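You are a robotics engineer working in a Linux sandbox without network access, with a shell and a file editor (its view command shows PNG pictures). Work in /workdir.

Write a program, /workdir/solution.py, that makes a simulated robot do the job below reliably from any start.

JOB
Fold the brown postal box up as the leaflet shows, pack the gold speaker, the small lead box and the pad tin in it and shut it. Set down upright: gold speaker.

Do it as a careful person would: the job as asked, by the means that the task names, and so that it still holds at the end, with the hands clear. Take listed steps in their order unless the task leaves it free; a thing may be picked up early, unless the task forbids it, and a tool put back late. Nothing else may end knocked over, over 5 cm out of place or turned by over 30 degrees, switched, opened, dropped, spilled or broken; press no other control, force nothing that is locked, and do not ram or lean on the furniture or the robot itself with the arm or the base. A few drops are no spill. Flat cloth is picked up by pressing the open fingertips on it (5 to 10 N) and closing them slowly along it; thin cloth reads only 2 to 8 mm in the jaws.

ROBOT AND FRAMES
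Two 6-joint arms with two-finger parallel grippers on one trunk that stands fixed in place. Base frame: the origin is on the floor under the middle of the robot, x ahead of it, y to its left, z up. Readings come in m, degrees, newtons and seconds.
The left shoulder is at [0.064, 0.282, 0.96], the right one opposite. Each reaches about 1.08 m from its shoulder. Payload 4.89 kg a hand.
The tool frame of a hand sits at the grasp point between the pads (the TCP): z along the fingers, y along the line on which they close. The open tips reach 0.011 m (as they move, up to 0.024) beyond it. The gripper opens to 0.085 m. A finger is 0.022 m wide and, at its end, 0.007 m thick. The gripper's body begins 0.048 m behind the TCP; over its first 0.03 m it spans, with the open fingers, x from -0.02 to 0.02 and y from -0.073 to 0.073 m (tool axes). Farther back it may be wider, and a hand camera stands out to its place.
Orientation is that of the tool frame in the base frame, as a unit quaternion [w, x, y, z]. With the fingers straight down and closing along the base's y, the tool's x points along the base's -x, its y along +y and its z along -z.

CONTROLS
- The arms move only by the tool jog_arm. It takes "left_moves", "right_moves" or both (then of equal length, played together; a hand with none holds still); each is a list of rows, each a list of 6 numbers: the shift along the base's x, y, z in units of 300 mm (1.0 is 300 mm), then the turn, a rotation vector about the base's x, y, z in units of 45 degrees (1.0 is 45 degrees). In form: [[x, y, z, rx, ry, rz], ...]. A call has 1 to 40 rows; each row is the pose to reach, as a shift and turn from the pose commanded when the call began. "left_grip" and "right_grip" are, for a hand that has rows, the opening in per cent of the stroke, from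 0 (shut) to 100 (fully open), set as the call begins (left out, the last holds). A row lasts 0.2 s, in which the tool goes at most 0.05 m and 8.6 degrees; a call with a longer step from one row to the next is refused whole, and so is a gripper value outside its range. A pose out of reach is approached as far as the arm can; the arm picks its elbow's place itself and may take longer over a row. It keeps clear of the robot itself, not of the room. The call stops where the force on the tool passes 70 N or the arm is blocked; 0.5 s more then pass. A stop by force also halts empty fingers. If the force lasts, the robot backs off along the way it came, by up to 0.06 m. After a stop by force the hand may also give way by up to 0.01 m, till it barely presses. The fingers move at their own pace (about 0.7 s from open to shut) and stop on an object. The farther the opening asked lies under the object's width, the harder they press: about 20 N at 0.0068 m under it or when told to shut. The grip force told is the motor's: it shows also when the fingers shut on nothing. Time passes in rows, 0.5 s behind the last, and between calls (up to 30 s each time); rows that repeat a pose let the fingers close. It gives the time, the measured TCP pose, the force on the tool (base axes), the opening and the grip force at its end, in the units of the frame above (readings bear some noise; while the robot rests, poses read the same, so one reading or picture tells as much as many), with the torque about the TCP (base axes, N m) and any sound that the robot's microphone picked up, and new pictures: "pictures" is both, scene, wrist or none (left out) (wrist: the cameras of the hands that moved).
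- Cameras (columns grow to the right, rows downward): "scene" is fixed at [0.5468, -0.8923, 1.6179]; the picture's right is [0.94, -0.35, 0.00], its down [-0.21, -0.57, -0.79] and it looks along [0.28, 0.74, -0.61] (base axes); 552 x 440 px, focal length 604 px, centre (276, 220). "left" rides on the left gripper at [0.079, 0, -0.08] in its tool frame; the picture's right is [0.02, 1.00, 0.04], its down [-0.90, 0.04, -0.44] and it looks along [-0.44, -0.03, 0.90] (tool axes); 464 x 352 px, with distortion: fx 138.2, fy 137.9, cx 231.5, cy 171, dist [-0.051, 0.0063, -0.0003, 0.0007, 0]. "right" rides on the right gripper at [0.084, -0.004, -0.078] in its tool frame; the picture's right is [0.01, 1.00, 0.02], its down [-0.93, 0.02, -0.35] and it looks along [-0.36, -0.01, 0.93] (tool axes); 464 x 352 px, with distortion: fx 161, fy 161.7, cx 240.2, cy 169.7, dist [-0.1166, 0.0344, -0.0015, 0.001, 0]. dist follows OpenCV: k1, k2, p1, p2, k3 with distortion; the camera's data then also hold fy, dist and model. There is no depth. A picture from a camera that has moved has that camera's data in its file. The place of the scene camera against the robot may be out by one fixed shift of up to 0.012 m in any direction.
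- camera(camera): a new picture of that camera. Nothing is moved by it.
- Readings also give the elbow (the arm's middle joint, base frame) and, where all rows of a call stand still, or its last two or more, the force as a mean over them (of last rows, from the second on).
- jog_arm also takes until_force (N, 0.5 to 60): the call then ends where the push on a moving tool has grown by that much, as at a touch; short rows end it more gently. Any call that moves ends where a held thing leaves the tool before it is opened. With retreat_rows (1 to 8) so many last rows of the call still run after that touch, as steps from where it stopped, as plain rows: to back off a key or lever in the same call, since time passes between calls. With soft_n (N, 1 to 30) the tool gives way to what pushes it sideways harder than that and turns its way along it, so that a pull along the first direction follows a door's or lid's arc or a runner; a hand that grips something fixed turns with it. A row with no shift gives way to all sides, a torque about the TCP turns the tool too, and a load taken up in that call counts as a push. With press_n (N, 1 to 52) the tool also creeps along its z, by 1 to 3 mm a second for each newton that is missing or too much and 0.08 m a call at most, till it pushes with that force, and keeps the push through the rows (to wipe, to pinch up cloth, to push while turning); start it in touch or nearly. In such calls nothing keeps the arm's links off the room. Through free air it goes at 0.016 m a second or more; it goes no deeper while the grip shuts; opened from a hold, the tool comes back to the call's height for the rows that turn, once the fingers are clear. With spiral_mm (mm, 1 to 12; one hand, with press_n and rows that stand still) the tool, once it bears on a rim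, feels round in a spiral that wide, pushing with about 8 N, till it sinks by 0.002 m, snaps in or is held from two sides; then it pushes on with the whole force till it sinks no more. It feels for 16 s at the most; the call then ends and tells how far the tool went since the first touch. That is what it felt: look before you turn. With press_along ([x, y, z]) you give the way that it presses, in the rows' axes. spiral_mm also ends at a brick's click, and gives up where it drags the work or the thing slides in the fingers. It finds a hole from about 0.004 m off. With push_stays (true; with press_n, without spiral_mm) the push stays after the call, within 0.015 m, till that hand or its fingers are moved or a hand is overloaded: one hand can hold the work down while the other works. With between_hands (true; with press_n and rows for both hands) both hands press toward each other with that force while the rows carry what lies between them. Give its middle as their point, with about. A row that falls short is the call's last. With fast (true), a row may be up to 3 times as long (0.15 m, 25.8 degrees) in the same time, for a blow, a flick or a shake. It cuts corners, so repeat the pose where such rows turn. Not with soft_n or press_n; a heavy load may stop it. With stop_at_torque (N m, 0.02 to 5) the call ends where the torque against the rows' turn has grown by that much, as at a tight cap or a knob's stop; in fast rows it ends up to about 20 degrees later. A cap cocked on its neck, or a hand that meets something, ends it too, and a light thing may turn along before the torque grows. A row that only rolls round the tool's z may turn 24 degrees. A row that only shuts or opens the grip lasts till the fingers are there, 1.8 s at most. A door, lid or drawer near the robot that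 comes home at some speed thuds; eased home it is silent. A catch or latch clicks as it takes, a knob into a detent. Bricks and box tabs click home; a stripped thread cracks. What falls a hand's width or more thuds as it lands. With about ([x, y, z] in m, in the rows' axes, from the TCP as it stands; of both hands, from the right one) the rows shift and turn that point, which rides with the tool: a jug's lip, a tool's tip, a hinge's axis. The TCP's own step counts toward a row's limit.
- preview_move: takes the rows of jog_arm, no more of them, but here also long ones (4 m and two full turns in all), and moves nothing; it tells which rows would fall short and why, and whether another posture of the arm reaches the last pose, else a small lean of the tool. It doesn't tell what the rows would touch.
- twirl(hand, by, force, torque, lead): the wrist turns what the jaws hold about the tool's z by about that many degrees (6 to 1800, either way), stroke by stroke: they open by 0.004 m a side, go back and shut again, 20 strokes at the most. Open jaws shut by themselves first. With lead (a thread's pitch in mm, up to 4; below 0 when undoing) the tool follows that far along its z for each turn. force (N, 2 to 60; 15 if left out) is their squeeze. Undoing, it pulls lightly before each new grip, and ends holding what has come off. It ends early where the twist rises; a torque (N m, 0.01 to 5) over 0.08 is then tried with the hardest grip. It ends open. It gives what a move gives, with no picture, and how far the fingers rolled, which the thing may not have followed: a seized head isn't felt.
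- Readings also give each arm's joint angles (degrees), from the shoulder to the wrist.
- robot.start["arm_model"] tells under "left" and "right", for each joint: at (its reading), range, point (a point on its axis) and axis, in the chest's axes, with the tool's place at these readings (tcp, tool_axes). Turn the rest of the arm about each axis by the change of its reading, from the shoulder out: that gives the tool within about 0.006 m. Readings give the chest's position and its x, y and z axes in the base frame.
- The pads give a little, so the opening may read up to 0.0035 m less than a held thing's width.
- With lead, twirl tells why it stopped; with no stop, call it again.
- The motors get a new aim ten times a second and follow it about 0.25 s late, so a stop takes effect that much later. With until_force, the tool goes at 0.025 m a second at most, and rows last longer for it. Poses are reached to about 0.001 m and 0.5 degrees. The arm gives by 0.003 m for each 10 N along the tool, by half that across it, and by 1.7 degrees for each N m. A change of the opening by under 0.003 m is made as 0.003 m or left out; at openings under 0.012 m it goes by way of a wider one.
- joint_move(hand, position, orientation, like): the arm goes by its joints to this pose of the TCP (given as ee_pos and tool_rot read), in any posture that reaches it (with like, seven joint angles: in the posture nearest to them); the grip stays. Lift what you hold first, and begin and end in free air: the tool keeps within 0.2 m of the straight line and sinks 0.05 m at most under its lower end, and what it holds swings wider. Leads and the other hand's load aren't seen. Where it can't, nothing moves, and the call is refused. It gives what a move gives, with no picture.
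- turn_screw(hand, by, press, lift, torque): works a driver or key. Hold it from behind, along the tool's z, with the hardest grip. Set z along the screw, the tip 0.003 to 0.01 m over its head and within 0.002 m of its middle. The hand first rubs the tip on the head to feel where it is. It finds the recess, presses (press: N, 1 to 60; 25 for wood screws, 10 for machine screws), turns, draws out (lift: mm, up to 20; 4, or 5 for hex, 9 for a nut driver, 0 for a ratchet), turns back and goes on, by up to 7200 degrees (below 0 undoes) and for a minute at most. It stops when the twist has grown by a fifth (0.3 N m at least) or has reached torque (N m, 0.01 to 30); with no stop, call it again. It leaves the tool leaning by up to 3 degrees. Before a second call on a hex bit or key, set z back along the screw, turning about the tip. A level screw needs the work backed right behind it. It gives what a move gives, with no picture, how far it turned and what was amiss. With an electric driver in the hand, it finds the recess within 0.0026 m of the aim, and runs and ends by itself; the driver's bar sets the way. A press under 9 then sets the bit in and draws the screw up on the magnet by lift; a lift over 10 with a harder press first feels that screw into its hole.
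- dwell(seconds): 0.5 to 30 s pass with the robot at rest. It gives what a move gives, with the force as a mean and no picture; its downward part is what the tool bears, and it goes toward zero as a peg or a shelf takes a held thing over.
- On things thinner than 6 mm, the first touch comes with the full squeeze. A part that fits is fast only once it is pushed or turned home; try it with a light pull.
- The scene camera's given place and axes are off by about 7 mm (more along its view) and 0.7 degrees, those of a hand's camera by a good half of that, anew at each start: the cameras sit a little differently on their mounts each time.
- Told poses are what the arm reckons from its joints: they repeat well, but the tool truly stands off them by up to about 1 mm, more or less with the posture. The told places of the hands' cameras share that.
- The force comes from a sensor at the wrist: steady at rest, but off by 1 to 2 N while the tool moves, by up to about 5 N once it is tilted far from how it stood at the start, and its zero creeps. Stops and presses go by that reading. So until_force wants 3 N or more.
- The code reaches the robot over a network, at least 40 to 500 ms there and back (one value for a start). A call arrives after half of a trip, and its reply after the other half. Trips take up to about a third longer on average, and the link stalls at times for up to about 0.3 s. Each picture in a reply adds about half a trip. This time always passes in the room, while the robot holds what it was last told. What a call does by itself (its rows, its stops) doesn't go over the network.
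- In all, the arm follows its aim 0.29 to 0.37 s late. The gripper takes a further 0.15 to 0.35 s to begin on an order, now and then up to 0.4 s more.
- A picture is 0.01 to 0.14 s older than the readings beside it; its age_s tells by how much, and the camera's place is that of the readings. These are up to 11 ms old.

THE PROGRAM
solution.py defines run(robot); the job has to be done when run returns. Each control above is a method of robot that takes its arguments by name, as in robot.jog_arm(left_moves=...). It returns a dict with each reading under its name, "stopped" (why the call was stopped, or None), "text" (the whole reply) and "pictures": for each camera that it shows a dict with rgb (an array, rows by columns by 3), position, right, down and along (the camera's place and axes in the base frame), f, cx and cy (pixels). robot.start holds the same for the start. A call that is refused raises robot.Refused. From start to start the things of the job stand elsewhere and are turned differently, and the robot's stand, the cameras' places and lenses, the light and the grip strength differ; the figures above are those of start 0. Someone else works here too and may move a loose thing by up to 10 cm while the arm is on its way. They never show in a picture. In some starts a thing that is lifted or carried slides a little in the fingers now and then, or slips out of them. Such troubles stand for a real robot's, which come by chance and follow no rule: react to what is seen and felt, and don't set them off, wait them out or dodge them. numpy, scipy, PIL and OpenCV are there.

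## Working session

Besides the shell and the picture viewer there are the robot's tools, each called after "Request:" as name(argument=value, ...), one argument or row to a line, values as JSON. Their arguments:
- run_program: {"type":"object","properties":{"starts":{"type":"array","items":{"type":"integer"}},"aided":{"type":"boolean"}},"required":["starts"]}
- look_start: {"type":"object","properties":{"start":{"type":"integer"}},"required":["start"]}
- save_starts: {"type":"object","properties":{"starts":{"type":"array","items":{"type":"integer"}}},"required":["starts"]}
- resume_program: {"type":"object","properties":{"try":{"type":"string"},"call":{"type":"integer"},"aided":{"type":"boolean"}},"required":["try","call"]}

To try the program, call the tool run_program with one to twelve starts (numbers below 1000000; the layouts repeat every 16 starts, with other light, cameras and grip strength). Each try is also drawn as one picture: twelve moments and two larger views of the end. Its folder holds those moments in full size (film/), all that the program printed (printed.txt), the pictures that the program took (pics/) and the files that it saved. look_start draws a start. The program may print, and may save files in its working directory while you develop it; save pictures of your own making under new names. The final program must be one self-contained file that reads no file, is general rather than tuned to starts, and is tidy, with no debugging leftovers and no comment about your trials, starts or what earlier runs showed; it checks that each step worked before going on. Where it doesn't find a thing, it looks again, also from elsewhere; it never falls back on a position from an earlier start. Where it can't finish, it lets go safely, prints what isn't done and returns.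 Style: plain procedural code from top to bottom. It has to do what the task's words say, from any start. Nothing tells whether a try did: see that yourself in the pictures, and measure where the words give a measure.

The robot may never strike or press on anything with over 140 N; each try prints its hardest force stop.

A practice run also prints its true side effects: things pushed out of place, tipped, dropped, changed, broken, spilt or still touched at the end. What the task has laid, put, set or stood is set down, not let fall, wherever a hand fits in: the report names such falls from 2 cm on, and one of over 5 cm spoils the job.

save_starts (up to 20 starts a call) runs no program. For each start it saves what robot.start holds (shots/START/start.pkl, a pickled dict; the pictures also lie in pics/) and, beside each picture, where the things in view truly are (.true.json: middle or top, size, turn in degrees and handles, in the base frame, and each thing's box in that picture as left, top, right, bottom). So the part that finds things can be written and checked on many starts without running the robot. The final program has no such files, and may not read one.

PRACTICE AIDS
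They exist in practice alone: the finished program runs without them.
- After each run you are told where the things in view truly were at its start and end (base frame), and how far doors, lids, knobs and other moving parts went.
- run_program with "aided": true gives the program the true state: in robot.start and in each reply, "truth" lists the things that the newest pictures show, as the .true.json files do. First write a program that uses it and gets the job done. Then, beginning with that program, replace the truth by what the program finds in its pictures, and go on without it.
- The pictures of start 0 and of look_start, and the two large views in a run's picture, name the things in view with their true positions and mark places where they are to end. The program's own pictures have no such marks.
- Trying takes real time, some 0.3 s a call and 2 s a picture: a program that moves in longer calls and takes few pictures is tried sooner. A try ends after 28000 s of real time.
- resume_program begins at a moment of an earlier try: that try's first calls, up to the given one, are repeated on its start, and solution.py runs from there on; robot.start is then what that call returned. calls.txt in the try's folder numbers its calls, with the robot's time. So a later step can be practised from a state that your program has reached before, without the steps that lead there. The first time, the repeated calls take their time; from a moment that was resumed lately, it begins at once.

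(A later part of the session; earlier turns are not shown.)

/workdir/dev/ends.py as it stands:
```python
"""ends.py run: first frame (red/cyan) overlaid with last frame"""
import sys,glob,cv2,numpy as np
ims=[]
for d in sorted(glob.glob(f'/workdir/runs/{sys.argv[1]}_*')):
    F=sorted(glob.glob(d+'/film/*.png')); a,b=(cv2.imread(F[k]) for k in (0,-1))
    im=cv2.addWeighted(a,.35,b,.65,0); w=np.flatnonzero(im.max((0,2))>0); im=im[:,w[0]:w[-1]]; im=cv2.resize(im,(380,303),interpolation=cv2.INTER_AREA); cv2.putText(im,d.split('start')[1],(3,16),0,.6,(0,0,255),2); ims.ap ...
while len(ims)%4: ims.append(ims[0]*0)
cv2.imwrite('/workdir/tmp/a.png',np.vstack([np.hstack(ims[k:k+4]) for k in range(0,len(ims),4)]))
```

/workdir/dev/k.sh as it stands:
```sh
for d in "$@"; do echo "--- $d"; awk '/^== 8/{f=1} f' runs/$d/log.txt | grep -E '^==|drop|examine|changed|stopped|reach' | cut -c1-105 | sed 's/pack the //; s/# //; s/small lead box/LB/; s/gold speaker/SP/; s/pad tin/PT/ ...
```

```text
truly, at the start (base frame, m): brown postal box middle [0.489, 0.056, 0.744], turned -64.0 degrees; gold speaker middle [0.48, -0.19, 0.772], turned 146.0 degrees; brown postal box inside top [0.49, 0.057, 0.745], turned -64.0 degrees; small lead box middle [0.564, -0.212, 0.761], turned -76.0 degrees; pad tin middle [0.642, -0.177, 0.759], turned -130.0 degrees; spray bottle middle [0.522, -0.475, 0.877], turned -133.0 degrees; order tray middle [0.569, -0.187, 0.748], turned 107.0 degrees; brown postal box left back ear middle [0.511, 0.219, 0.744], turned to 0.0 degrees (shut 90.0, open 0.0); brown postal box back wall middle [0.576, 0.098, 0.744], turned to -0.0 degrees (shut 90.0, open 0.0); brown postal box left side middle [0.429, 0.179, 0.744], turned to -0.0 degrees (shut 90.0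, open 0.0); brown postal box left lid wing middle [0.608, 0.251, 0.744], turned to 0.0 degrees (shut 90.0, open 0.0); brown postal box lid middle [0.659, 0.138, 0.744], turned to -0.0 degrees (shut 90.0, open 0.0); brown postal box right front ear middle [0.464, -0.107, 0.744], turned to -0.0 degrees (shut 90.0, open 0.0); brown postal box left front ear middle [0.345, 0.139, 0.744], turned to -0.0 degrees (shut 90.0, open 0.0); brown postal box right side middle [0.548, -0.067, 0.744], turned to -0.0 degrees (shut 90.0, open 0.0); brown postal box front wall middle [0.401, 0.014, 0.744], turned to -0.0 degrees (shut 90.0, open 0.0)
truly, at the end (base frame, m): brown postal box wall top middle [0.546, 0.099, 0.807], turned to 88.1 degrees (shut 90.0, open 0.0); brown postal box lid middle [0.548, 0.168, 0.805], turned to 93.8 degrees (shut 90.0, open 0.0); brown postal box front wall middle [0.546, 0.096, 0.776], turned to 89.6 degrees (shut 90.0, open 0.0); brown postal box inner wall middle [0.546, 0.103, 0.776], turned to 91.3 degrees (shut 90.0, open 0.0); brown postal box lid flap middle [0.546, 0.107, 0.776], turned to 86.1 degrees (shut 90.0, open 0.0); brown postal box right side middle [0.653, 0.158, 0.776], turned to 89.6 degrees (shut 90.0, open 0.0); brown postal box left lid wing middle [0.45, 0.168, 0.782], turned to 96.3 degrees (shut 90.0, open 0.0); brown postal box back wall middle [0.55, 0.227, 0.776], turned to 88.3 degrees (shut 90.0, open 0.0); brown postal box left side middle [0.443, 0.164, 0.776], turned to 89.6 degrees (shut 90.0, open 0.0); order tray middle [0.569, -0.187, 0.748], turned 107.0 degrees; postal box leaflet middle [0.905, 0.081, 0.875], turned -96.0 degrees
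truly, parts that move: brown postal box left back ear turns from 90 (shut) to 0 (open) degrees: 0 at the start, -71 to 156.2 on the way, 89.5 at the end; brown postal box back wall turns from 90 (shut) to 0 (open) degrees: -0 at the start, -0.5 to 90.4 on the way, 88.3 at the end; brown postal box left side turns from 90 (shut) to 0 (open) degrees: -0 at the start, -0 to 159 on the way, 89.6 at the end; brown postal box left lid wing turns from 90 (shut) to 0 (open) degrees: 0 at the start, 0 to 172 on the way, 96.3 at the end; brown postal box lid turns from 90 (shut) to 0 (open) degrees: -0 at the start, -0.1 to 93.8 on the way, 93.8 at the end; brown postal box right front ear turns from 90 (shut) to 0 (open) degrees: -0 at the start, -71.4 to 154.2 on the way, 89.6 at the end; brown postal box left front ear turns from 90 (shut) to 0 (open) degrees: -0 at the start, -71.4 to 155.3 on the way, 89.6 at the end; brown postal box right side turns from 90 (shut) to 0 (open) degrees: -0 at the start, -0 to 159 on the way, 89.6 at the end

start 162: the program ran to its end; ended at 836 s after 339 calls; force stops 0; side effects: none; picture: runs/073_start162/film.png
truly, at the start (base frame, m): brown postal box middle [0.532, 0.164, 0.743], turned -98.0 degrees; gold speaker middle [0.593, -0.158, 0.771], turned 11.0 degrees; brown postal box inside top [0.534, 0.164, 0.744], turned -98.0 degrees; small lead box middle [0.516, -0.132, 0.76], turned -90.0 degrees; pad tin middle [0.421, -0.122, 0.756], turned 178.0 degrees; spray bottle middle [0.591, -0.387, 0.876], turned 109.0 degrees; brown postal box left back ear middle [0.637, 0.285, 0.743], turned to 0.0 degrees (shut 90.0, open 0.0); brown postal box left side middle [0.552, 0.298, 0.743], turned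 to -0.0 degrees (shut 90.0, open 0.0); brown postal box left lid wing middle [0.725, 0.26, 0.743], turned to 0.0 degrees (shut 90.0, open 0.0); brown postal box back wall middle [0.621, 0.151, 0.743], turned to -0.0 degrees (shut 90.0, open 0.0); brown postal box lid middle [0.705, 0.139, 0.743], turned to -0.0 degrees (shut 90.0, open 0.0); order tray middle [0.502, -0.145, 0.747], turned -91.0 degrees; brown postal box left front ear middle [0.465, 0.311, 0.743], turned to -0.0 degrees (shut 90.0, open 0.0); brown postal box lid flap middle [0.784, 0.127, 0.743], turned to -0.0 degrees (shut 90.0, open 0.0); brown postal box front wall middle [0.443, 0.177, 0.743], turned to -0.0 degrees (shut 90.0, open 0.0); brown postal box right lid wing middle [0.69, 0.017, 0.743], turned to 0.0 degrees (shut 90.0, open 0.0)
truly, at the end (base frame, m): brown postal box wall top middle [0.566, 0.133, 0.802], turned to 87.5 degrees (shut 90.0, open 0.0); brown postal box lid middle [0.567, 0.196, 0.8], turned to 94.1 degrees (shut 90.0, open 0.0); brown postal box front wall middle [0.566, 0.129, 0.773], turned to 89.5 degrees (shut 90.0, open 0.0); brown postal box inner wall middle [0.566, 0.136, 0.773], turned to 91.8 degrees (shut 90.0, open 0.0); brown postal box lid flap middle [0.566, 0.141, 0.773], turned to 85.7 degrees (shut 90.0, open 0.0); brown postal box right side middle [0.673, 0.188, 0.772], turned to 89.6 degrees (shut 90.0, open 0.0); brown postal box left lid wing middle [0.468, 0.195, 0.778], turned to 95.6 degrees (shut 90.0, open 0.0); brown postal box back wall middle [0.568, 0.25, 0.772], turned to 88.0 degrees (shut 90.0, open 0.0); brown postal box left side middle [0.461, 0.191, 0.772], turned to 89.6 degrees (shut 90.0, open 0.0); order tray middle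 [0.502, -0.145, 0.747], turned -91.0 degrees; postal box leaflet middle [0.94, 0.191, 0.874], turned -88.0 degrees
truly, parts that move: brown postal box left back ear turns from 90 (shut) to 0 (open) degrees: 0 at the start, -71.5 to 153.5 on the way, 89.6 at the end; brown postal box left side turns from 90 (shut) to 0 (open) degrees: -0 at the start, -0 to 159.1 on the way, 89.6 at the end; brown postal box left lid wing turns from 90 (shut) to 0 (open) degrees: 0 at the start, 0 to 172 on the way, 95.6 at the end; brown postal box back wall turns from 90 (shut) to 0 (open) degrees: -0 at the start, -0.6 to 90.5 on the way, 88 at the end; brown postal box lid turns from 90 (shut) to 0 (open) degrees: -0 at the start, -0.4 to 94.1 on the way, 94.1 at the end; brown postal box left front ear turns from 90 (shut) to 0 (open) degrees: -0 at the start, -71.5 to 152.9 on the way, 89.6 at the end; brown postal box lid flap turns from 90 (shut) to 0 (open) degrees: -0 at the start, -18.3 to 109 on the way, 85.7 at the end; brown postal box front wall turns from 90 (shut) to 0 (open) degrees: -0 at the start, -1.4 to 90.5 on the way, 89.5 at the end

start 163: the program ran to its end; ended at 682 s after 332 calls; force stops 0; side effects: none; picture: runs/073_start163/film.png
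truly, at the start (base frame, m): brown postal box middle [0.506, 0.142, 0.738], turned -58.0 degrees; gold speaker middle [0.364, -0.133, 0.766], turned -70.0 degrees; brown postal box inside top [0.507, 0.143, 0.74], turned -58.0 degrees; small lead box middle [0.436, -0.16, 0.756], turned 12.0 degrees; pad tin middle [0.523, -0.15, 0.752], turned 6.0 degrees; order tray middle [0.43, -0.149, 0.743], turned 77.0 degrees; brown postal box right front ear middle [0.497, -0.018, 0.738], turned to -0.0 degrees (shut 90.0, open 0.0); brown postal box left lid wing middle [0.601, 0.341, 0.738], turned to 0.0 degrees (shut 90.0, open 0.0); brown postal box right side middle [0.575, 0.031, 0.738], turned to -0.0 degrees (shut 90.0, open 0.0); brown postal box left back ear middle [0.514, 0.301, 0.738], turned to 0.0 degrees (shut 90.0, open 0.0); brown postal box lid middle [0.661, 0.239, 0.738], turned to -0.0 degrees (shut 90.0, open 0.0); brown postal box back wall middle [0.586, 0.192, 0.738], turned to -0.0 degrees (shut 90.0, open 0.0); spray bottle middle [0.839, -0.209, 0.872], turned -8.0 degrees; brown postal box lid flap middle [0.733, 0.284, 0.738], turned to -0.0 degrees (shut 90.0, open 0.0); brown postal box left side middle [0.436, 0.253, 0.738], turned to -0.0 degrees (shut 90.0, open 0.0); brown postal box right back ear middle [0.652, 0.079, 0.738], turned to 0.0 degrees (shut 90.0, open 0.0)
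truly, at the end (base frame, m): brown postal box wall top middle [0.551, 0.105, 0.797], turned to 91.6 degrees (shut 90.0, open 0.0); brown postal box lid middle [0.553, 0.174, 0.794], turned to 95.1 degrees (shut 90.0, open 0.0); brown postal box front wall middle [0.551, 0.102, 0.768], turned to 89.5 degrees (shut 90.0, open 0.0); brown postal box inner wall middle [0.551, 0.109, 0.768], turned to 87.7 degrees (shut 90.0, open 0.0); brown postal box lid flap middle [0.551, 0.114, 0.766], turned to 84.7 degrees (shut 90.0, open 0.0); brown postal box right side middle [0.654, 0.164, 0.768], turned to 89.8 degrees (shut 90.0, open 0.0); brown postal box back wall middle [0.555, 0.233, 0.768], turned to 88.0 degrees (shut 90.0, open 0.0); brown postal box left side middle [0.451, 0.17, 0.768], turned to 89.8 degrees (shut 90.0, open 0.0); order tray middle [0.43, -0.149, 0.743], turned 77.0 degrees; postal box leaflet middle [0.922, 0.173, 0.87], turned -101.0 degrees; spray bottle middle [0.839, -0.209, 0.872], turned -8.0 degrees
truly, parts that move: brown postal box right front ear turns from 90 (shut) to 0 (open) degrees: -0 at the start, -65.3 to 151.2 on the way, 89.6 at the end; brown postal box left lid wing turns from 90 (shut) to 0 (open) degrees: 0 at the start, 0 to 172 on the way, 95.2 at the end; brown postal box right side turns from 90 (shut) to 0 (open) degrees: -0 at the start, -0 to 157.2 on the way, 89.8 at the end; brown postal box left back ear turns from 90 (shut) to 0 (open) degrees: 0 at the start, -72.5 to 153.5 on the way, 89.6 at the end; brown postal box lid turns from 90 (shut) to 0 (open) degrees: -0 at the start, -0.1 to 95.1 on the way, 95.1 at the end; brown postal box back wall turns from 90 (shut) to 0 (open) degrees: -0 at the start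, -0.8 to 90.5 on the way, 88 at the end; brown postal box lid flap turns from 90 (shut) to 0 (open) degrees: -0 at the start, -20.8 to 108 on the way, 84.7 at the end; brown postal box left side turns from 90 (shut) to 0 (open) degrees: -0 at the start, -0 to 159.4 on the way, 89.8 at the end

start 164: the program ran to its end; ended at 685 s after 325 calls; force stops 0; side effects: none; picture: runs/073_start164/film.png
truly, at the start (base frame, m): brown postal box middle [0.503, 0.137, 0.748], turned -81.0 degrees; gold speaker middle [0.526, -0.134, 0.777], turned -94.0 degrees; brown postal box inside top [0.505, 0.137, 0.75], turned -81.0 degrees; small lead box middle [0.477, -0.213, 0.766], turned -127.0 degrees; pad tin middle [0.455, -0.267, 0.762], turned -150.0 degrees; brown postal box back wall middle [0.603, 0.153, 0.748], turned to -0.0 degrees (shut 90.0, open 0.0); spray bottle middle [0.687, -0.329, 0.881], turned -142.0 degrees; brown postal box left back ear middle [0.576, 0.28, 0.748], turned to 0.0 degrees (shut 90.0, open 0.0); brown postal box lid middle [0.697, 0.168, 0.748], turned to -0.0 degrees (shut 90.0, open 0.0); brown postal box left side middle [0.483, 0.265, 0.748], turned to -0.0 degrees (shut 90.0, open 0.0); brown postal box right back ear middle [0.618, 0.024, 0.748], turned to 0.0 degrees (shut 90.0, open 0.0); brown postal box left lid wing middle [0.681, 0.284, 0.748], turned to 0.0 degrees (shut 90.0, open 0.0); brown postal box right side middle [0.524, 0.008, 0.748], turned to -0.0 degrees (shut 90.0, open 0.0); brown postal box front wall middle [0.404, 0.121, 0.748], turned to -0.0 degrees (shut 90.0, open 0.0); brown postal box right lid wing middle [0.719, 0.053, 0.748], turned to 0.0 degrees (shut 90.0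, open 0.0); brown postal box left front ear middle [0.389, 0.25, 0.748], turned to -0.0 degrees (shut 90.0, open 0.0)
truly, at the end (base frame, m): brown postal box wall top middle [0.586, 0.153, 0.812], turned to 89.4 degrees (shut 90.0, open 0.0); brown postal box lid middle [0.589, 0.226, 0.808], turned to 94.7 degrees (shut 90.0, open 0.0); brown postal box front wall middle [0.586, 0.15, 0.78], turned to 89.6 degrees (shut 90.0, open 0.0); brown postal box inner wall middle [0.586, 0.157, 0.78], turned to 89.9 degrees (shut 90.0, open 0.0); brown postal box lid flap middle [0.586, 0.162, 0.778], turned to 85.1 degrees (shut 90.0, open 0.0); brown postal box right side middle [0.687, 0.215, 0.78], turned to 89.7 degrees (shut 90.0, open 0.0); brown postal box back wall middle [0.591, 0.288, 0.78], turned to 88.3 degrees (shut 90.0, open 0.0); brown postal box left lid wing middle [0.498, 0.227, 0.785], turned to 95.8 degrees (shut 90.0, open 0.0); brown postal box left side middle [0.49, 0.223, 0.78], turned to 89.7 degrees (shut 90.0, open 0.0); brown postal box left back ear middle [0.522, 0.287, 0.78], turned to 89.5 degrees (shut 90.0, open 0.0); postal box leaflet middle [0.936, 0.12, 0.879], turned -82.0 degrees; order tray middle [0.492, -0.196, 0.753], turned -20.0 degrees
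truly, parts that move: brown postal box back wall turns from 90 (shut) to 0 (open) degrees: -0 at the start, -0.8 to 90.4 on the way, 88.3 at the end; brown postal box left back ear turns from 90 (shut) to 0 (open) degrees: 0 at the start, -72.1 to 155.2 on the way, 89.5 at the end; brown postal box lid turns from 90 (shut) to 0 (open) degrees: -0 at the start, -0.3 to 94.7 on the way, 94.7 at the end; brown postal box left side turns from 90 (shut) to 0 (open) degrees: -0 at the start, -0 to 159.4 on the way, 89.7 at the end; brown postal box right back ear turns from 90 (shut) to 0 (open) degrees: 0 at the start, -71 to 155.5 on the way, 89.5 at the end; brown postal box left lid wing turns from 90 (shut) to 0 (open) degrees: 0 at the start, 0 to 172 on the way, 95.8 at the end; brown postal box right side turns from 90 (shut) to 0 (open) degrees: -0 at the start, -0 to 159.1 on the way, 89.7 at the end; brown postal box front wall turns from 90 (shut) to 0 (open) degrees: -0 at the start, -0.1 to 90.9 on the way, 89.6 at the end

start 165: the program ran to its end; ended at 708 s after 334 calls; force stops 0; side effects: none; picture: runs/073_start165/film.png
truly, at the start (base frame, m): brown postal box middle [0.449, 0.295, 0.733], turned -7.0 degrees; gold speaker middle [0.37, -0.054, 0.76], turned 20.0 degrees; brown postal box inside top [0.449, 0.296, 0.734], turned -7.0 degrees; small lead box middle [0.472, -0.065, 0.75], turned 177.0 degrees; pad tin middle [0.534, -0.055, 0.748], turned -69.0 degrees; brown postal box right back ear middle [0.59, 0.37, 0.733], turned to 0.0 degrees (shut 90.0, open 0.0); brown postal box right lid wing middle [0.589, 0.473, 0.733], turned to 0.0 degrees (shut 90.0, open 0.0); brown postal box right side middle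 [0.579, 0.279, 0.733], turned to -0.0 degrees (shut 90.0, open 0.0); brown postal box back wall middle [0.461, 0.392, 0.733], turned to -0.0 degrees (shut 90.0, open 0.0); brown postal box lid middle [0.472, 0.484, 0.733], turned to -0.0 degrees (shut 90.0, open 0.0); postal box leaflet middle [0.835, 0.329, 0.864], turned -89.0 degrees; brown postal box right front ear middle [0.568, 0.187, 0.733], turned to -0.0 degrees (shut 90.0, open 0.0); brown postal box lid flap middle [0.482, 0.571, 0.733], turned to -0.0 degrees (shut 90.0, open 0.0); order tray middle [0.463, -0.051, 0.737], turned 84.0 degrees; brown postal box front wall middle [0.437, 0.197, 0.733], turned to -0.0 degrees (shut 90.0, open 0.0); brown postal box left back ear middle [0.33, 0.401, 0.733], turned to 0.0 degrees (shut 90.0, open 0.0)
truly, at the end (base frame, m): brown postal box wall top middle [0.511, 0.223, 0.797], turned to 90.1 degrees (shut 90.0, open 0.0); brown postal box lid middle [0.515, 0.293, 0.795], turned to 93.7 degrees (shut 90.0, open 0.0); brown postal box front wall middle [0.511, 0.22, 0.765], turned to 89.6 degrees (shut 90.0, open 0.0); brown postal box inner wall middle [0.512, 0.227, 0.765], turned to 89.3 degrees (shut 90.0, open 0.0); brown postal box lid flap middle [0.512, 0.231, 0.766], turned to 86.2 degrees (shut 90.0, open 0.0); brown postal box right side middle [0.614, 0.28, 0.765], turned to 89.6 degrees (shut 90.0, open 0.0); brown postal box left lid wing middle [0.423, 0.295, 0.771], turned to 95.5 degrees (shut 90.0, open 0.0); brown postal box back wall middle [0.518, 0.352, 0.765], turned to 88.1 degrees (shut 90.0, open 0.0); brown postal box left side middle [0.415, 0.291, 0.765], turned to 89.6 degrees (shut 90.0, open 0.0); postal box leaflet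 middle [0.835, 0.329, 0.864], turned -89.0 degrees; order tray middle [0.463, -0.051, 0.737], turned 84.0 degrees
truly, parts that move: brown postal box right back ear turns from 90 (shut) to 0 (open) degrees: 0 at the start, -71.8 to 155.3 on the way, 89.5 at the end; brown postal box right lid wing turns from 90 (shut) to 0 (open) degrees: 0 at the start, 0 to 172 on the way, 95.5 at the end; brown postal box right side turns from 90 (shut) to 0 (open) degrees: -0 at the start, -0 to 159.3 on the way, 89.6 at the end; brown postal box back wall turns from 90 (shut) to 0 (open) degrees: -0 at the start, -1.1 to 90.4 on the way, 88.1 at the end; brown postal box lid turns from 90 (shut) to 0 (open) degrees: -0 at the start, -0.1 to 93.7 on the way, 93.7 at the end; brown postal box right front ear turns from 90 (shut) to 0 (open) degrees: -0 at the start, -72.1 to 154.9 on the way, 89.6 at the end; brown postal box lid flap turns from 90 (shut) to 0 (open) degrees: -0 at the start, -18 to 109.9 on the way, 86.2 at the end; brown postal box front wall turns from 90 (shut) to 0 (open) degrees: -0 at the start, -0.8 to 90.6 on the way, 89.6 at the end

start 166: the program ran to its end; ended at 841 s after 352 calls; force stops 0; side effects: none; picture: runs/073_start166/film.png
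truly, at the start (base frame, m): brown postal box middle [0.479, 0.227, 0.742], turned -106.0 degrees; gold speaker middle [0.584, -0.137, 0.768], turned 31.0 degrees; brown postal box inside top [0.481, 0.227, 0.743], turned -106.0 degrees; small lead box middle [0.534, -0.093, 0.759], turned 112.0 degrees; pad tin middle [0.448, -0.07, 0.756], turned -2.0 degrees; order tray middle [0.524, -0.11, 0.746], turned -128.0 degrees; spray bottle middle [0.801, -0.327, 0.875], turned -148.0 degrees; brown postal box left back ear middle [0.608, 0.329, 0.742], turned to 0.0 degrees (shut 90.0, open 0.0); brown postal box left side middle [0.517, 0.356, 0.742], turned to 0.0 degrees (shut 90.0, open 0.0); brown postal box left lid wing middle [0.7, 0.288, 0.742], turned to 0.0 degrees (shut 90.0, open 0.0); brown postal box left front ear middle [0.425, 0.383, 0.742], turned to -0.0 degrees (shut 90.0, open 0.0); brown postal box right lid wing middle [0.631, 0.056, 0.742], turned to 0.0 degrees (shut 90.0, open 0.0); brown postal box right back ear middle [0.532, 0.072, 0.742], turned to 0.0 degrees (shut 90.0, open 0.0); brown postal box back wall middle [0.574, 0.199, 0.742], turned to -0.0 degrees (shut 90.0, open 0.0); postal box leaflet middle [0.903, 0.305, 0.873], turned -82.0 degrees; brown postal box lid middle [0.663, 0.173, 0.742], turned to -0.0 degrees (shut 90.0, open 0.0)
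truly, at the end (base frame, m): brown postal box wall top middle [0.547, 0.19, 0.802], turned to 91.4 degrees (shut 90.0, open 0.0); brown postal box lid middle [0.549, 0.262, 0.8], turned to 93.3 degrees (shut 90.0, open 0.0); brown postal box front wall middle [0.547, 0.186, 0.772], turned to 89.5 degrees (shut 90.0, open 0.0); brown postal box lid flap middle [0.547, 0.198, 0.773], turned to 86.6 degrees (shut 90.0, open 0.0); brown postal box inner wall middle [0.547, 0.193, 0.772], turned to 87.9 degrees (shut 90.0, open 0.0); brown postal box right side middle [0.653, 0.252, 0.772], turned to 89.5 degrees (shut 90.0, open 0.0); brown postal box back wall middle [0.55, 0.324, 0.772], turned to 88.0 degrees (shut 90.0, open 0.0); brown postal box left lid wing middle [0.452, 0.262, 0.778], turned to 95.9 degrees (shut 90.0, open 0.0); brown postal box left side middle [0.444, 0.258, 0.772], turned to 89.5 degrees (shut 90.0, open 0.0); brown postal box left back ear middle [0.476, 0.322, 0.772], turned to 89.5 degrees (shut 90.0, open 0.0); order tray middle [0.524, -0.111, 0.746], turned -128.0 degrees; postal box leaflet middle [0.903, 0.305, 0.873], turned -82.0 degrees
truly, parts that move: brown postal box left back ear turns from 90 (shut) to 0 (open) degrees: 0 at the start, -70.3 to 153 on the way, 89.5 at the end; brown postal box left side turns from 90 (shut) to 0 (open) degrees: 0 at the start, 0 to 158.8 on the way, 89.5 at the end; brown postal box left lid wing turns from 90 (shut) to 0 (open) degrees: 0 at the start, 0 to 172 on the way, 95.9 at the end; brown postal box left front ear turns from 90 (shut) to 0 (open) degrees: -0 at the start, -70.5 to 153.6 on the way, 89.6 at the end; brown postal box right lid wing turns from 90 (shut) to 0 (open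) degrees: 0 at the start, 0 to 172 on the way, 96.1 at the end; brown postal box right back ear turns from 90 (shut) to 0 (open) degrees: 0 at the start, -69.3 to 153.3 on the way, 89.5 at the end; brown postal box back wall turns from 90 (shut) to 0 (open) degrees: -0 at the start, -1 to 90.5 on the way, 88 at the end; brown postal box lid turns from 90 (shut) to 0 (open) degrees: -0 at the start, -0.1 to 93.3 on the way, 93.3 at the end

start 167: the program ran to its end; ended at 831 s after 382 calls; force stops 0; side effects: none; picture: runs/073_start167/film.png
truly, at the start (base frame, m): brown postal box middle [0.567, 0.203, 0.734], turned -160.0 degrees; gold speaker middle [0.42, -0.053, 0.762], turned 83.0 degrees; brown postal box inside top [0.568, 0.202, 0.736], turned -160.0 degrees; small lead box middle [0.419, -0.131, 0.752], turned -157.0 degrees; pad tin middle [0.476, -0.195, 0.75], turned -88.0 degrees; brown postal box left front ear middle [0.651, 0.336, 0.734], turned to -0.0 degrees (shut 90.0, open 0.0); brown postal box front wall middle [0.532, 0.299, 0.734], turned to -0.0 degrees (shut 90.0, open 0.0); brown postal box wall top middle [0.521, 0.332, 0.734], turned to 0.0 degrees (shut 90.0, open 0.0); brown postal box left side middle [0.684, 0.246, 0.734], turned to -0.0 degrees (shut 90.0, open 0.0); brown postal box inner wall middle [0.509, 0.364, 0.734], turned to 0.0 degrees (shut 90.0, open 0.0); spray bottle middle [0.944, -0.308, 0.868], turned 75.0 degrees; brown postal box lid flap middle [0.667, -0.07, 0.734], turned to -0.0 degrees (shut 90.0, open 0.0); brown postal box left back ear middle [0.717, 0.155, 0.734], turned to 0.0 degrees (shut 90.0, open 0.0); brown postal box right front ear middle [0.418,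 0.251, 0.734], turned to -0.0 degrees (shut 90.0, open 0.0); brown postal box back wall middle [0.602, 0.107, 0.734], turned to -0.0 degrees (shut 90.0, open 0.0); brown postal box right side middle [0.451, 0.161, 0.734], turned to -0.0 degrees (shut 90.0, open 0.0)
truly, at the end (base frame, m): brown postal box wall top middle [0.61, 0.108, 0.797], turned to 90.2 degrees (shut 90.0, open 0.0); brown postal box lid middle [0.611, 0.183, 0.795], turned to 93.6 degrees (shut 90.0, open 0.0); brown postal box front wall middle [0.61, 0.105, 0.766], turned to 89.6 degrees (shut 90.0, open 0.0); brown postal box inner wall middle [0.61, 0.112, 0.766], turned to 89.2 degrees (shut 90.0, open 0.0); brown postal box lid flap middle [0.61, 0.117, 0.766], turned to 86.3 degrees (shut 90.0, open 0.0); brown postal box right side middle [0.704, 0.174, 0.766], turned to 89.6 degrees (shut 90.0, open 0.0); brown postal box left lid wing middle [0.525, 0.182, 0.772], turned to 96.4 degrees (shut 90.0, open 0.0); brown postal box back wall middle [0.612, 0.247, 0.766], turned to 88.1 degrees (shut 90.0, open 0.0); brown postal box left side middle [0.518, 0.178, 0.766], turned to 89.6 degrees (shut 90.0, open 0.0); postal box leaflet middle [0.935, 0.066, 0.866], turned -104.0 degrees; order tray middle [0.443, -0.135, 0.739], turned 24.0 degrees
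truly, parts that move: brown postal box left front ear turns from 90 (shut) to 0 (open) degrees: -0 at the start, -71.3 to 155.2 on the way, 89.6 at the end; brown postal box front wall turns from 90 (shut) to 0 (open) degrees: -0 at the start, -0 to 90.4 on the way, 89.6 at the end; brown postal box wall top turns from 90 (shut) to 0 (open) degrees: 0 at the start, -0.2 to 97.1 on the way, 90.2 at the end; brown postal box left side turns from 90 (shut) to 0 (open) degrees: -0 at the start, -0 to 159 on the way, 89.6 at the end; brown postal box inner wall turns from 90 (shut) to 0 (open) degrees: 0 at the start, 0 to 110.1 on the way, 89.2 at the end; brown postal box lid flap turns from 90 (shut) to 0 (open) degrees: -0 at the start, -18 to 111.8 on the way, 86.3 at the end; brown postal box left back ear turns from 90 (shut) to 0 (open) degrees: 0 at the start, -70.8 to 154 on the way, 89.5 at the end; brown postal box right front ear turns from 90 (shut) to 0 (open) degrees: -0 at the start, -69.5 to 154.9 on the way, 89.6 at the end
A move was cut short: stopped in row 12 (right hand): the held thing left the tool; the commanded pose is now the measured one

start 168: the program ran to its end; ended at 925 s after 364 calls; force stops 0; side effects: none; picture: runs/073_start168/film.png
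truly, at the start (base frame, m): brown postal box middle [0.692, 0.125, 0.75], turned -83.0 degrees; gold speaker middle [0.824, -0.157, 0.778], turned -170.0 degrees; brown postal box inside top [0.694, 0.125, 0.752], turned -83.0 degrees; small lead box middle [0.974, -0.098, 0.768], turned 101.0 degrees; pad tin middle [0.876, -0.127, 0.765], turned 27.0 degrees; brown postal box inner wall middle [0.53, 0.106, 0.75], turned to -0.0 degrees (shut 90.0, open 0.0); brown postal box wall top middle [0.562, 0.11, 0.75], turned to -0.0 degrees (shut 90.0, open 0.0); brown postal box front wall middle [0.595, 0.114, 0.75], turned to -0.0 degrees (shut 90.0, open 0.0); brown postal box left front ear middle [0.582, 0.245, 0.75], turned to -0.0 degrees (shut 90.0, open 0.0); brown postal box left side middle [0.677, 0.257, 0.75], turned to -0.0 degrees (shut 90.0, open 0.0); brown postal box right front ear middle [0.613, -0.017, 0.75], turned to -0.0 degrees (shut 90.0, open 0.0); brown postal box right side middle [0.708, -0.006, 0.75], turned to -0.0 degrees (shut 90.0, open 0.0); brown postal box left back ear middle [0.769, 0.267, 0.75], turned to 0.0 degrees (shut 90.0, open 0.0); brown postal box back wall middle [0.789, 0.137, 0.75], turned to -0.0 degrees (shut 90.0, open 0.0); brown postal box right back ear middle [0.8, 0.005, 0.75], turned to 0.0 degrees (shut 90.0, open 0.0); brown postal box lid middle [0.88, 0.147, 0.75], turned to -0.0 degrees (shut 90.0, open 0.0)
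truly, at the end (base frame, m): brown postal box wall top middle [0.648, 0.097, 0.81], turned to 88.4 degrees (shut 90.0, open 0.0); brown postal box lid middle [0.649, 0.168, 0.807], turned to 94.6 degrees (shut 90.0, open 0.0); brown postal box front wall middle [0.648, 0.093, 0.78], turned to 89.5 degrees (shut 90.0, open 0.0); brown postal box inner wall middle [0.648, 0.101, 0.781], turned to 90.9 degrees (shut 90.0, open 0.0); brown postal box lid flap middle [0.648, 0.105, 0.779], turned to 85.2 degrees (shut 90.0, open 0.0); brown postal box right side middle [0.751, 0.16, 0.78], turned to 89.7 degrees (shut 90.0, open 0.0); brown postal box back wall middle [0.65, 0.229, 0.78], turned to 88.1 degrees (shut 90.0, open 0.0); brown postal box left side middle [0.546, 0.162, 0.78], turned to 89.7 degrees (shut 90.0, open 0.0); order tray middle [0.902, -0.13, 0.754], turned 100.0 degrees
truly, parts that move: brown postal box inner wall turns from 90 (shut) to 0 (open) degrees: -0 at the start, -0 to 115.1 on the way, 90.9 at the end; brown postal box wall top turns from 90 (shut) to 0 (open) degrees: -0 at the start, -0.2 to 92.6 on the way, 88.4 at the end; brown postal box front wall turns from 90 (shut) to 0 (open) degrees: -0 at the start, -0.7 to 90.6 on the way, 89.5 at the end; brown postal box left front ear turns from 90 (shut) to 0 (open) degrees: -0 at the start, -71.5 to 153.3 on the way, 89.6 at the end; brown postal box left side turns from 90 (shut) to 0 (open) degrees: -0 at the start, -0.1 to 159.1 on the way, 89.7 at the end; brown postal box right front ear turns from 90 (shut) to 0 (open) degrees: -0 at the start, -65.9 to 153.4 on the way, 89.6 at the end; brown postal box right side turns from 90 (shut) to 0 (open) degrees: -0 at the start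, -0 to 157.5 on the way, 89.7 at the end; brown postal box left back ear turns from 90 (shut) to 0 (open) degrees: 0 at the start, -71.1 to 153.9 on the way, 89.6 at the end
A move was cut short: stopped in row 9 (right hand): the held thing left the tool; the commanded pose is now the measured one

start 169: the program ran to its end; ended at 711 s after 324 calls; force stops 0; side effects: none; picture: runs/073_start169/film.png
truly, at the start (base frame, m): brown postal box middle [0.786, 0.164, 0.739], turned -10.0 degrees; gold speaker middle [0.879, -0.179, 0.767], turned -98.0 degrees; brown postal box inside top [0.786, 0.166, 0.741], turned -10.0 degrees; small lead box middle [0.933, -0.116, 0.757], turned -118.0 degrees; pad tin middle [0.983, -0.054, 0.753], turned 111.0 degrees; brown postal box left back ear middle [0.676, 0.276, 0.739], turned to 0.0 degrees (shut 90.0, open 0.0); brown postal box left side middle [0.66, 0.186, 0.739], turned to -0.0 degrees (shut 90.0, open 0.0); brown postal box left lid wing middle [0.704, 0.369, 0.739], turned to 0.0 degrees (shut 90.0, open 0.0); brown postal box back wall middle [0.802, 0.258, 0.739], turned to -0.0 degrees (shut 90.0, open 0.0); spray bottle middle [0.828, -0.432, 0.873], turned -143.0 degrees; brown postal box lid middle [0.817, 0.347, 0.739], turned to -0.0 degrees (shut 90.0, open 0.0); brown postal box left front ear middle [0.645, 0.095, 0.739], turned to -0.0 degrees (shut 90.0, open 0.0); brown postal box lid flap middle [0.831, 0.431, 0.739], turned to -0.0 degrees (shut 90.0, open 0.0); brown postal box front wall middle [0.77, 0.071, 0.739], turned to -0.0 degrees (shut 90.0, open 0.0); brown postal box wall top middle [0.765, 0.038, 0.739], turned to 0.0 degrees (shut 90.0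, open 0.0); brown postal box right back ear middle [0.927, 0.233, 0.739], turned to 0.0 degrees (shut 90.0, open 0.0)
truly, at the end (base frame, m): brown postal box wall top middle [0.735, 0.065, 0.798], turned to 88.6 degrees (shut 90.0, open 0.0); brown postal box lid middle [0.735, 0.134, 0.798], turned to 92.0 degrees (shut 90.0, open 0.0); brown postal box lid flap middle [0.735, 0.073, 0.773], turned to 87.8 degrees (shut 90.0, open 0.0); brown postal box front wall middle [0.735, 0.061, 0.769], turned to 89.5 degrees (shut 90.0, open 0.0); brown postal box inner wall middle [0.735, 0.069, 0.769], turned to 90.7 degrees (shut 90.0, open 0.0); brown postal box right side middle [0.834, 0.128, 0.769], turned to 89.3 degrees (shut 90.0, open 0.0); brown postal box back wall middle [0.735, 0.194, 0.769], turned to 87.8 degrees (shut 90.0, open 0.0); brown postal box left side middle [0.637, 0.127, 0.769], turned to 89.3 degrees (shut 90.0, open 0.0); order tray middle [0.939, -0.141, 0.744], turned 142.0 degrees
truly, parts that move: brown postal box left back ear turns from 90 (shut) to 0 (open) degrees: 0 at the start, -70.2 to 152.7 on the way, 89.5 at the end; brown postal box left side turns from 90 (shut) to 0 (open) degrees: -0 at the start, -0 to 158.7 on the way, 89.3 at the end; brown postal box left lid wing turns from 90 (shut) to 0 (open) degrees: 0 at the start, 0 to 172 on the way, 95.8 at the end; brown postal box back wall turns from 90 (shut) to 0 (open) degrees: -0 at the start, -1.5 to 90.5 on the way, 87.8 at the end; brown postal box lid turns from 90 (shut) to 0 (open) degrees: -0 at the start, -0 to 92 on the way, 92 at the end; brown postal box left front ear turns from 90 (shut) to 0 (open) degrees: -0 at the start, -70.6 to 153.3 on the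 way, 89.6 at the end; brown postal box lid flap turns from 90 (shut) to 0 (open) degrees: -0 at the start, -20.6 to 109.7 on the way, 87.8 at the end; brown postal box front wall turns from 90 (shut) to 0 (open) degrees: -0 at the start, -0.5 to 90.4 on the way, 89.5 at the end
```

```bash
cd /workdir && mkdir -p old2 && cp dev/final.py old2/final_073.py && python3 dev/ends.py 073; ls tmp/a.png; bash dev/k.sh 073_start167 073_start168 | cut -c1-200 | head -120; grep -c AGAIN runs/073*/log.txt
```

```text
tmp/a.png
--- 073_start167
== 8 SP call 255  | == 9 LB call 278  | 293 travel 653.0 R e[141,308,-3] stopped in row 12: the held thing left the tool; the comman | == 9 LB call 299 AGAIN | ch [[420, -130], [560, 160]] | ex 0.27 (
--- 073_start168
== 8 SP call 240  | == 9 LB call 261  | == 10 PT call 287  | 300 travel 765.7 R [0,0,-2] e[-195,265,-1] stopped in row 9: the held thing left the tool; t | == 10 PT call 306 AGAIN | ch [[875, -125], [
runs/073_start158/log.txt:0
runs/073_start159/log.txt:0
runs/073_start160/log.txt:0
runs/073_start161/log.txt:0
runs/073_start162/log.txt:0
runs/073_start163/log.txt:0
runs/073_start164/log.txt:0
runs/073_start165/log.txt:0
runs/073_start166/log.txt:1
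runs/073_start167/log.txt:1
runs/073_start168/log.txt:1
runs/073_start169/log.txt:0
```

View /workdir/tmp/a.png

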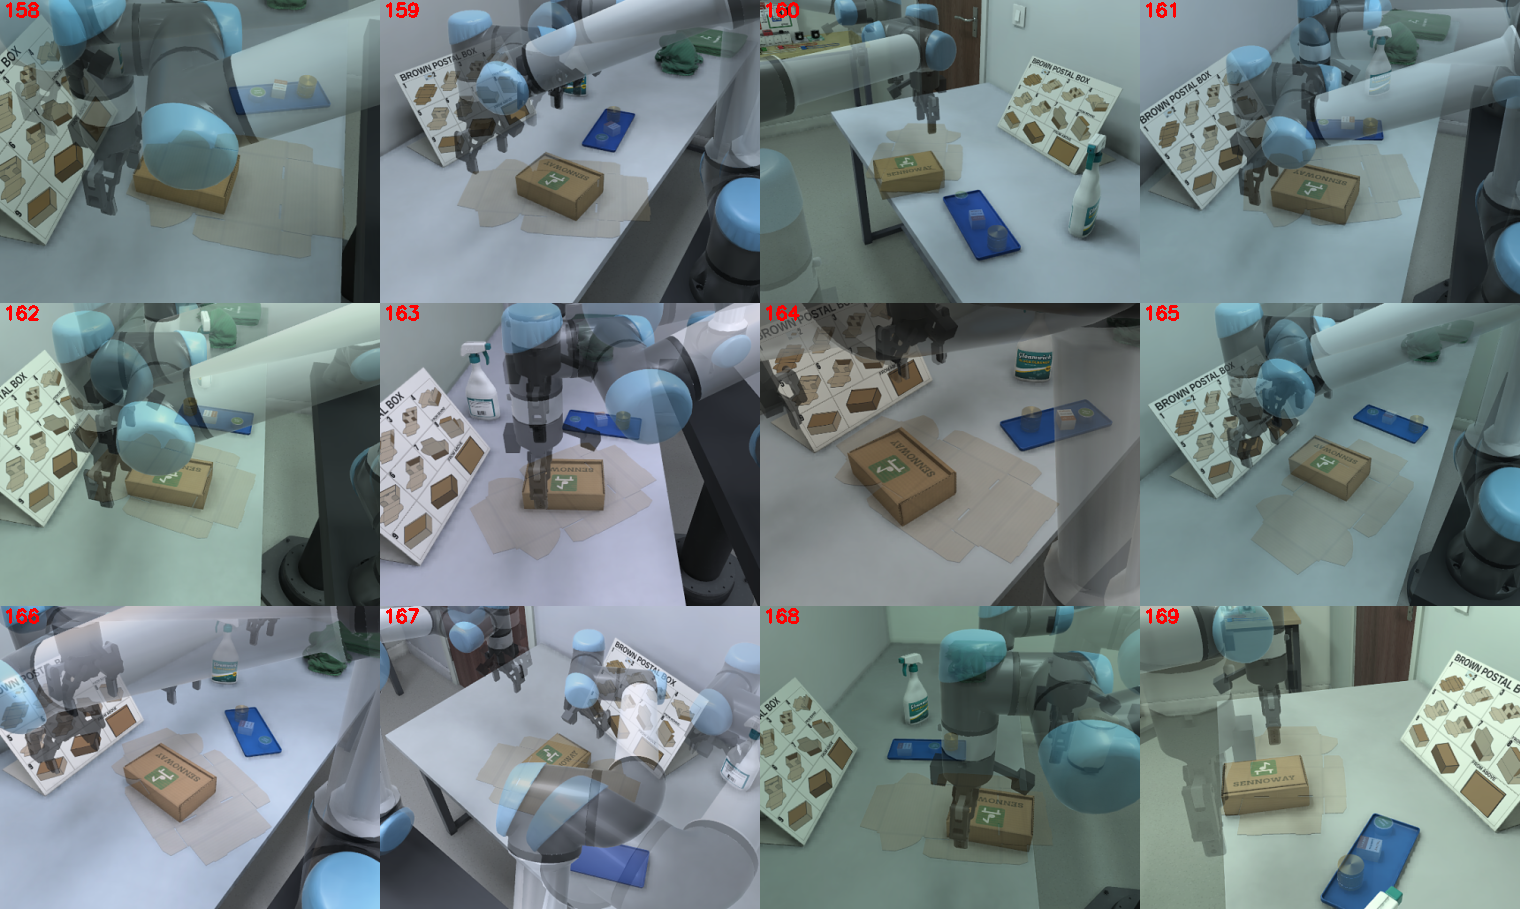

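```bash
cd /workdir && grep -B12 -A12 AGAIN runs/073_start166/log.txt | cut -c1-220; echo; grep -B8 -A30 AGAIN runs/073_start167/log.txt | cut -c1-220; ls runs/073_start167
```

```text
277 take 675.7 R o30.8
278 take 677.9 R o27.7
279 take 680.3 R o57.8
280 let_go 682.4 L e[1,0,2] o85.1 R o73.0
281 let_go 684.4 L e[0,0,81] R e[0,0,80]
282 stand_back 686.6 L R e[0,0,137]
283 stand_back 689.7 L e[30,-69,-105] o85.1 R e[46,249,-13] o85.1
284 photograph None
285 photograph None
# fit_box 355 [] 81,85,90,83,85,91,88,90,90,51,31,6,97,97
# search_box 0.96
# locate 1
== 9 pack the small lead box call 285 AGAIN
286 travel 693.3 L e[-30,70,26]
287 travel 696.3 R e[-66,-306,-44] o85.1
288 photograph None
# spot_item small lead box [ 567. -160.  744.]
# spot_item pad tin [449. -71. 744.]
289 travel 699.8 R e[43,198,97]
290 photograph None
291 travel 703.4 R e[47,-194,-186] o85.1
292 photograph None
# spot_item small lead box [ 569. -160.  744.]
293 travel 706.2 R e[-35,-14,-19] o58.5
294 take 709.2 R e[0,0,-49]

295 let_go 656.8 L e[0,-1,80] R e[0,0,80]
296 stand_back 658.1 L R e[0,0,56]
297 stand_back 660.3 L e[31,-72,-104] o85.1 R e[81,-99,-13] o85.1
298 photograph None
299 photograph None
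# fit_box 381 [] 84,86,90,87,86,91,89,85,90,52,34,-4,97,98
# search_box 0.94
# locate 1
== 9 pack the small lead box call 299 AGAIN
300 travel 662.8 L e[-30,69,25]
301 travel 664.2 R e[0,0,63]
302 travel 666.2 R e[-127,-53,-11] o85.1
303 photograph None
# changed_places [[420.0, -130.0], [560.0, 160.0]]
304 travel 670.0 R e[-92,-128,-177] o85.1
305 photograph None
306 travel 671.4 R e[0,0,13]
307 travel 675.8 R e[-25,-36,-13] o85.1
308 photograph None
309 travel 677.2 R e[0,0,13]
310 travel 681.6 R e[43,-4,-13] o85.1
311 photograph None
# spot_item small lead box None
# spot_item small lead box None
# spot_item small lead box None
# examine 0.27 (36, 46, 30) False small lead box [ 464. -192.  735.] tilt None
312 travel 685.4 R e[0,0,13]
313 travel 692.6 R e[122,329,-13] o85.1
314 photograph None
315 travel 694.0 R e[0,0,13]
316 travel 698.4 R e[-25,-35,-13] o85.1
317 photograph None
318 travel 699.8 R e[0,0,13]
319 travel 704.2 R e[43,-4,-14] o85.1
320 photograph None
# spot_item small lead box [556. 166. 737.]
# spot_item small lead box [556. 164. 737.]
# spot_item small lead box [556. 164. 737.]
# examine 0.59 (36, 46, 30) True small lead box [556. 164. 735.] tilt None
calls.txt
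film
film.png
log.txt
pics
printed.txt
solution.py
state0.pkl
state1.pkl
state10.pkl
state11.pkl
state2.pkl
state3.pkl
state4.pkl
state5.pkl
state6.pkl
state7.pkl
state8.pkl
state9.pkl
```

```bash
cd /workdir && grep -B34 AGAIN runs/073_start166/log.txt | head -26 | cut -c1-200; cat runs/073_start166/printed.txt | tail -5; echo ---167; grep -B16 AGAIN runs/073_start167/log.txt | head -10| cut -c1-260; cat runs/073_start167/printed.txt | tail -5; echo ---168; grep -B16 -A60 AGAIN runs/073_start168/log.txt | grep -v "travel.*e\[0,0" | cut -c1-200; cat runs/073_start168/printed.txt | tail -5
```

```text
260 press 642.1 R [0,-2,4]
261 set_down 644.1 R e[-1,0,2] o54.7
262 set_down 646.0 R e[0,0,77]
263 place 647.8 R e[28,-15,26] o84.7
264 photograph None
# spot_item gold speaker [609. 252. 744.]
== 9 pack the small lead box call 264 
265 travel 649.9 L
266 travel 651.5 R e[0,0,64]
267 travel 655.4 R e[-123,-388,-12] o84.7
268 photograph None
# spot_item small lead box [534. -94. 744.]
# spot_item pad tin [449. -71. 744.]
269 travel 659.3 R e[26,231,98]
270 photograph None
271 travel 662.6 R e[30,-161,-185] o84.7
272 photograph None
# spot_item small lead box [534. -93. 744.]
273 travel 665.5 R e[-37,-13,-20] o58.1
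274 take 668.5 R e[0,0,-49]
275 take 671.1 R o36.9
276 take 673.5 R o33.8
277 take 675.7 R o30.8
278 take 677.9 R o27.7
279 take 680.3 R o57.8
280 let_go 682.4 L e[1,0,2] o85.1 R o73.0
---167
287 travel 638.6 R e[-22,29,-21] o58.4
288 take 641.5 R e[0,-1,-50]
289 take 644.0 R o37.3
290 take 646.0 R o36.0g10
291 take 648.4 R o35.6g23
292 travel 650.0 R e[0,-2,84]
293 travel 653.0 R e[141,308,-3] stopped in row 12 (right hand): the held thing left the tool; the commanded pose is now the measured one
294 let_go 655.0 L o85.1 R o45.5
295 let_go 656.8 L e[0,-1,80] R e[0,0,80]
296 stand_back 658.1 L R e[0,0,56]
A move was cut short: stopped in row 12 (right hand): the held thing left the tool; the commanded pose is now the measured one
---168
295 photograph None
# spot_item pad tin [ 879. -127.  752.]
296 travel 754.8 R e[-3,5,-16] o64.5
297 take 758.2 R e[0,0,-56]
298 take 761.1 R o42.0g34
300 travel 765.7 R [0,0,-2] e[-195,265,-1] stopped in row 9 (right hand): the held thing left the tool; the commanded pose is now the measured one
301 let_go 767.9 L o84.7 R
302 let_go 770.0 L e[0,0,80] R [0,0,-2] e[0,0,80]
303 stand_back 771.8 L R e[0,0,62]
304 stand_back 774.1 L e[30,-70,-106] o84.7 R e[-3,-79,-13] o85.1
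305 photograph None
306 photograph None
# fit_box 352 [] 86,85,89,87,84,91,87,83,90,47,32,1,98,99
# search_box 0.95
# locate 1
== 10 pack the pad tin call 306 AGAIN
307 travel 778.3 L e[-30,71,25]
309 travel 782.3 R e[68,-52,-11] o85.1
310 photograph None
# changed_places [[875.0, -125.0], [730.0, 35.0]]
311 travel 787.1 R e[128,-108,-177] o85.1
312 photograph None
314 travel 794.1 R e[-25,-35,-13] o85.1
315 photograph None
317 travel 801.2 R e[26,-10,-13] o85.1
318 photograph None
# examine 0.16 (24, 42, 42) False pad tin [ 887. -107.  750.] tilt None
320 travel 811.9 R e[-147,205,-13] o85.1
321 photograph None
323 travel 818.9 R e[-25,-36,-13] o85.1
324 photograph None
326 travel 825.9 R e[43,-4,-13] o85.1
327 photograph None
# spot_item pad tin [726.  37. 752.]
# spot_item pad tin [726.  38. 752.]
# spot_item pad tin [725.  37. 752.]
# examine 0.56 (42, 42, 24) True pad tin [724.  38. 750.] tilt None
329 travel 834.1 R e[-63,78,162]
330 photograph None
331 travel 838.4 R e[44,-21,-193] o85.1
332 photograph None
# spot_item pad tin [726.  38. 752.]
333 travel 841.1 R e[-5,-39,-13] o64.5
334 take 844.5 R e[0,0,-55]
335 take 847.8 R o42.0g34
337 travel 853.2 R e[-76,147,-4]
338 photograph None
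339 photograph None
# fit_box 187 [] 86,85,89,100,84,92,85,83,90,52,36,-4,95,102
# search_box 0.78
# locate 3
340 set_down 859.2 R e[1,2,-71]
341 press 860.9 R [-1,-1,6] e[0,0,-4]
342 set_down 863.1 R o50.4
343 set_down 865.0 R e[0,0,72]
344 place 867.0 R e[40,0,25] o85.1
345 photograph None
# spot_item pad tin [652. 187. 752.]
== 11 shut the lid call 345 
346 travel 872.0 R [-1,2,0] e[-96,-105,-41] o0.0
347 press 874.2 R [-4,0,13] e[0,0,-9]
348 press 876.0 R [-5,-1,16] e[0,0,6]
349 travel 877.9 L e[1,2,0] r [-2,-1,16]
350 photograph None
351 photograph None
# fit_box 192 [] 84,83,91,92,84,90,86,64,90,52,36,-4,96,100
# search_box 0.82
# locate 4
A move was cut short: stopped in row 9 (right hand): the held thing left the tool; the commanded pose is now the measured one
```

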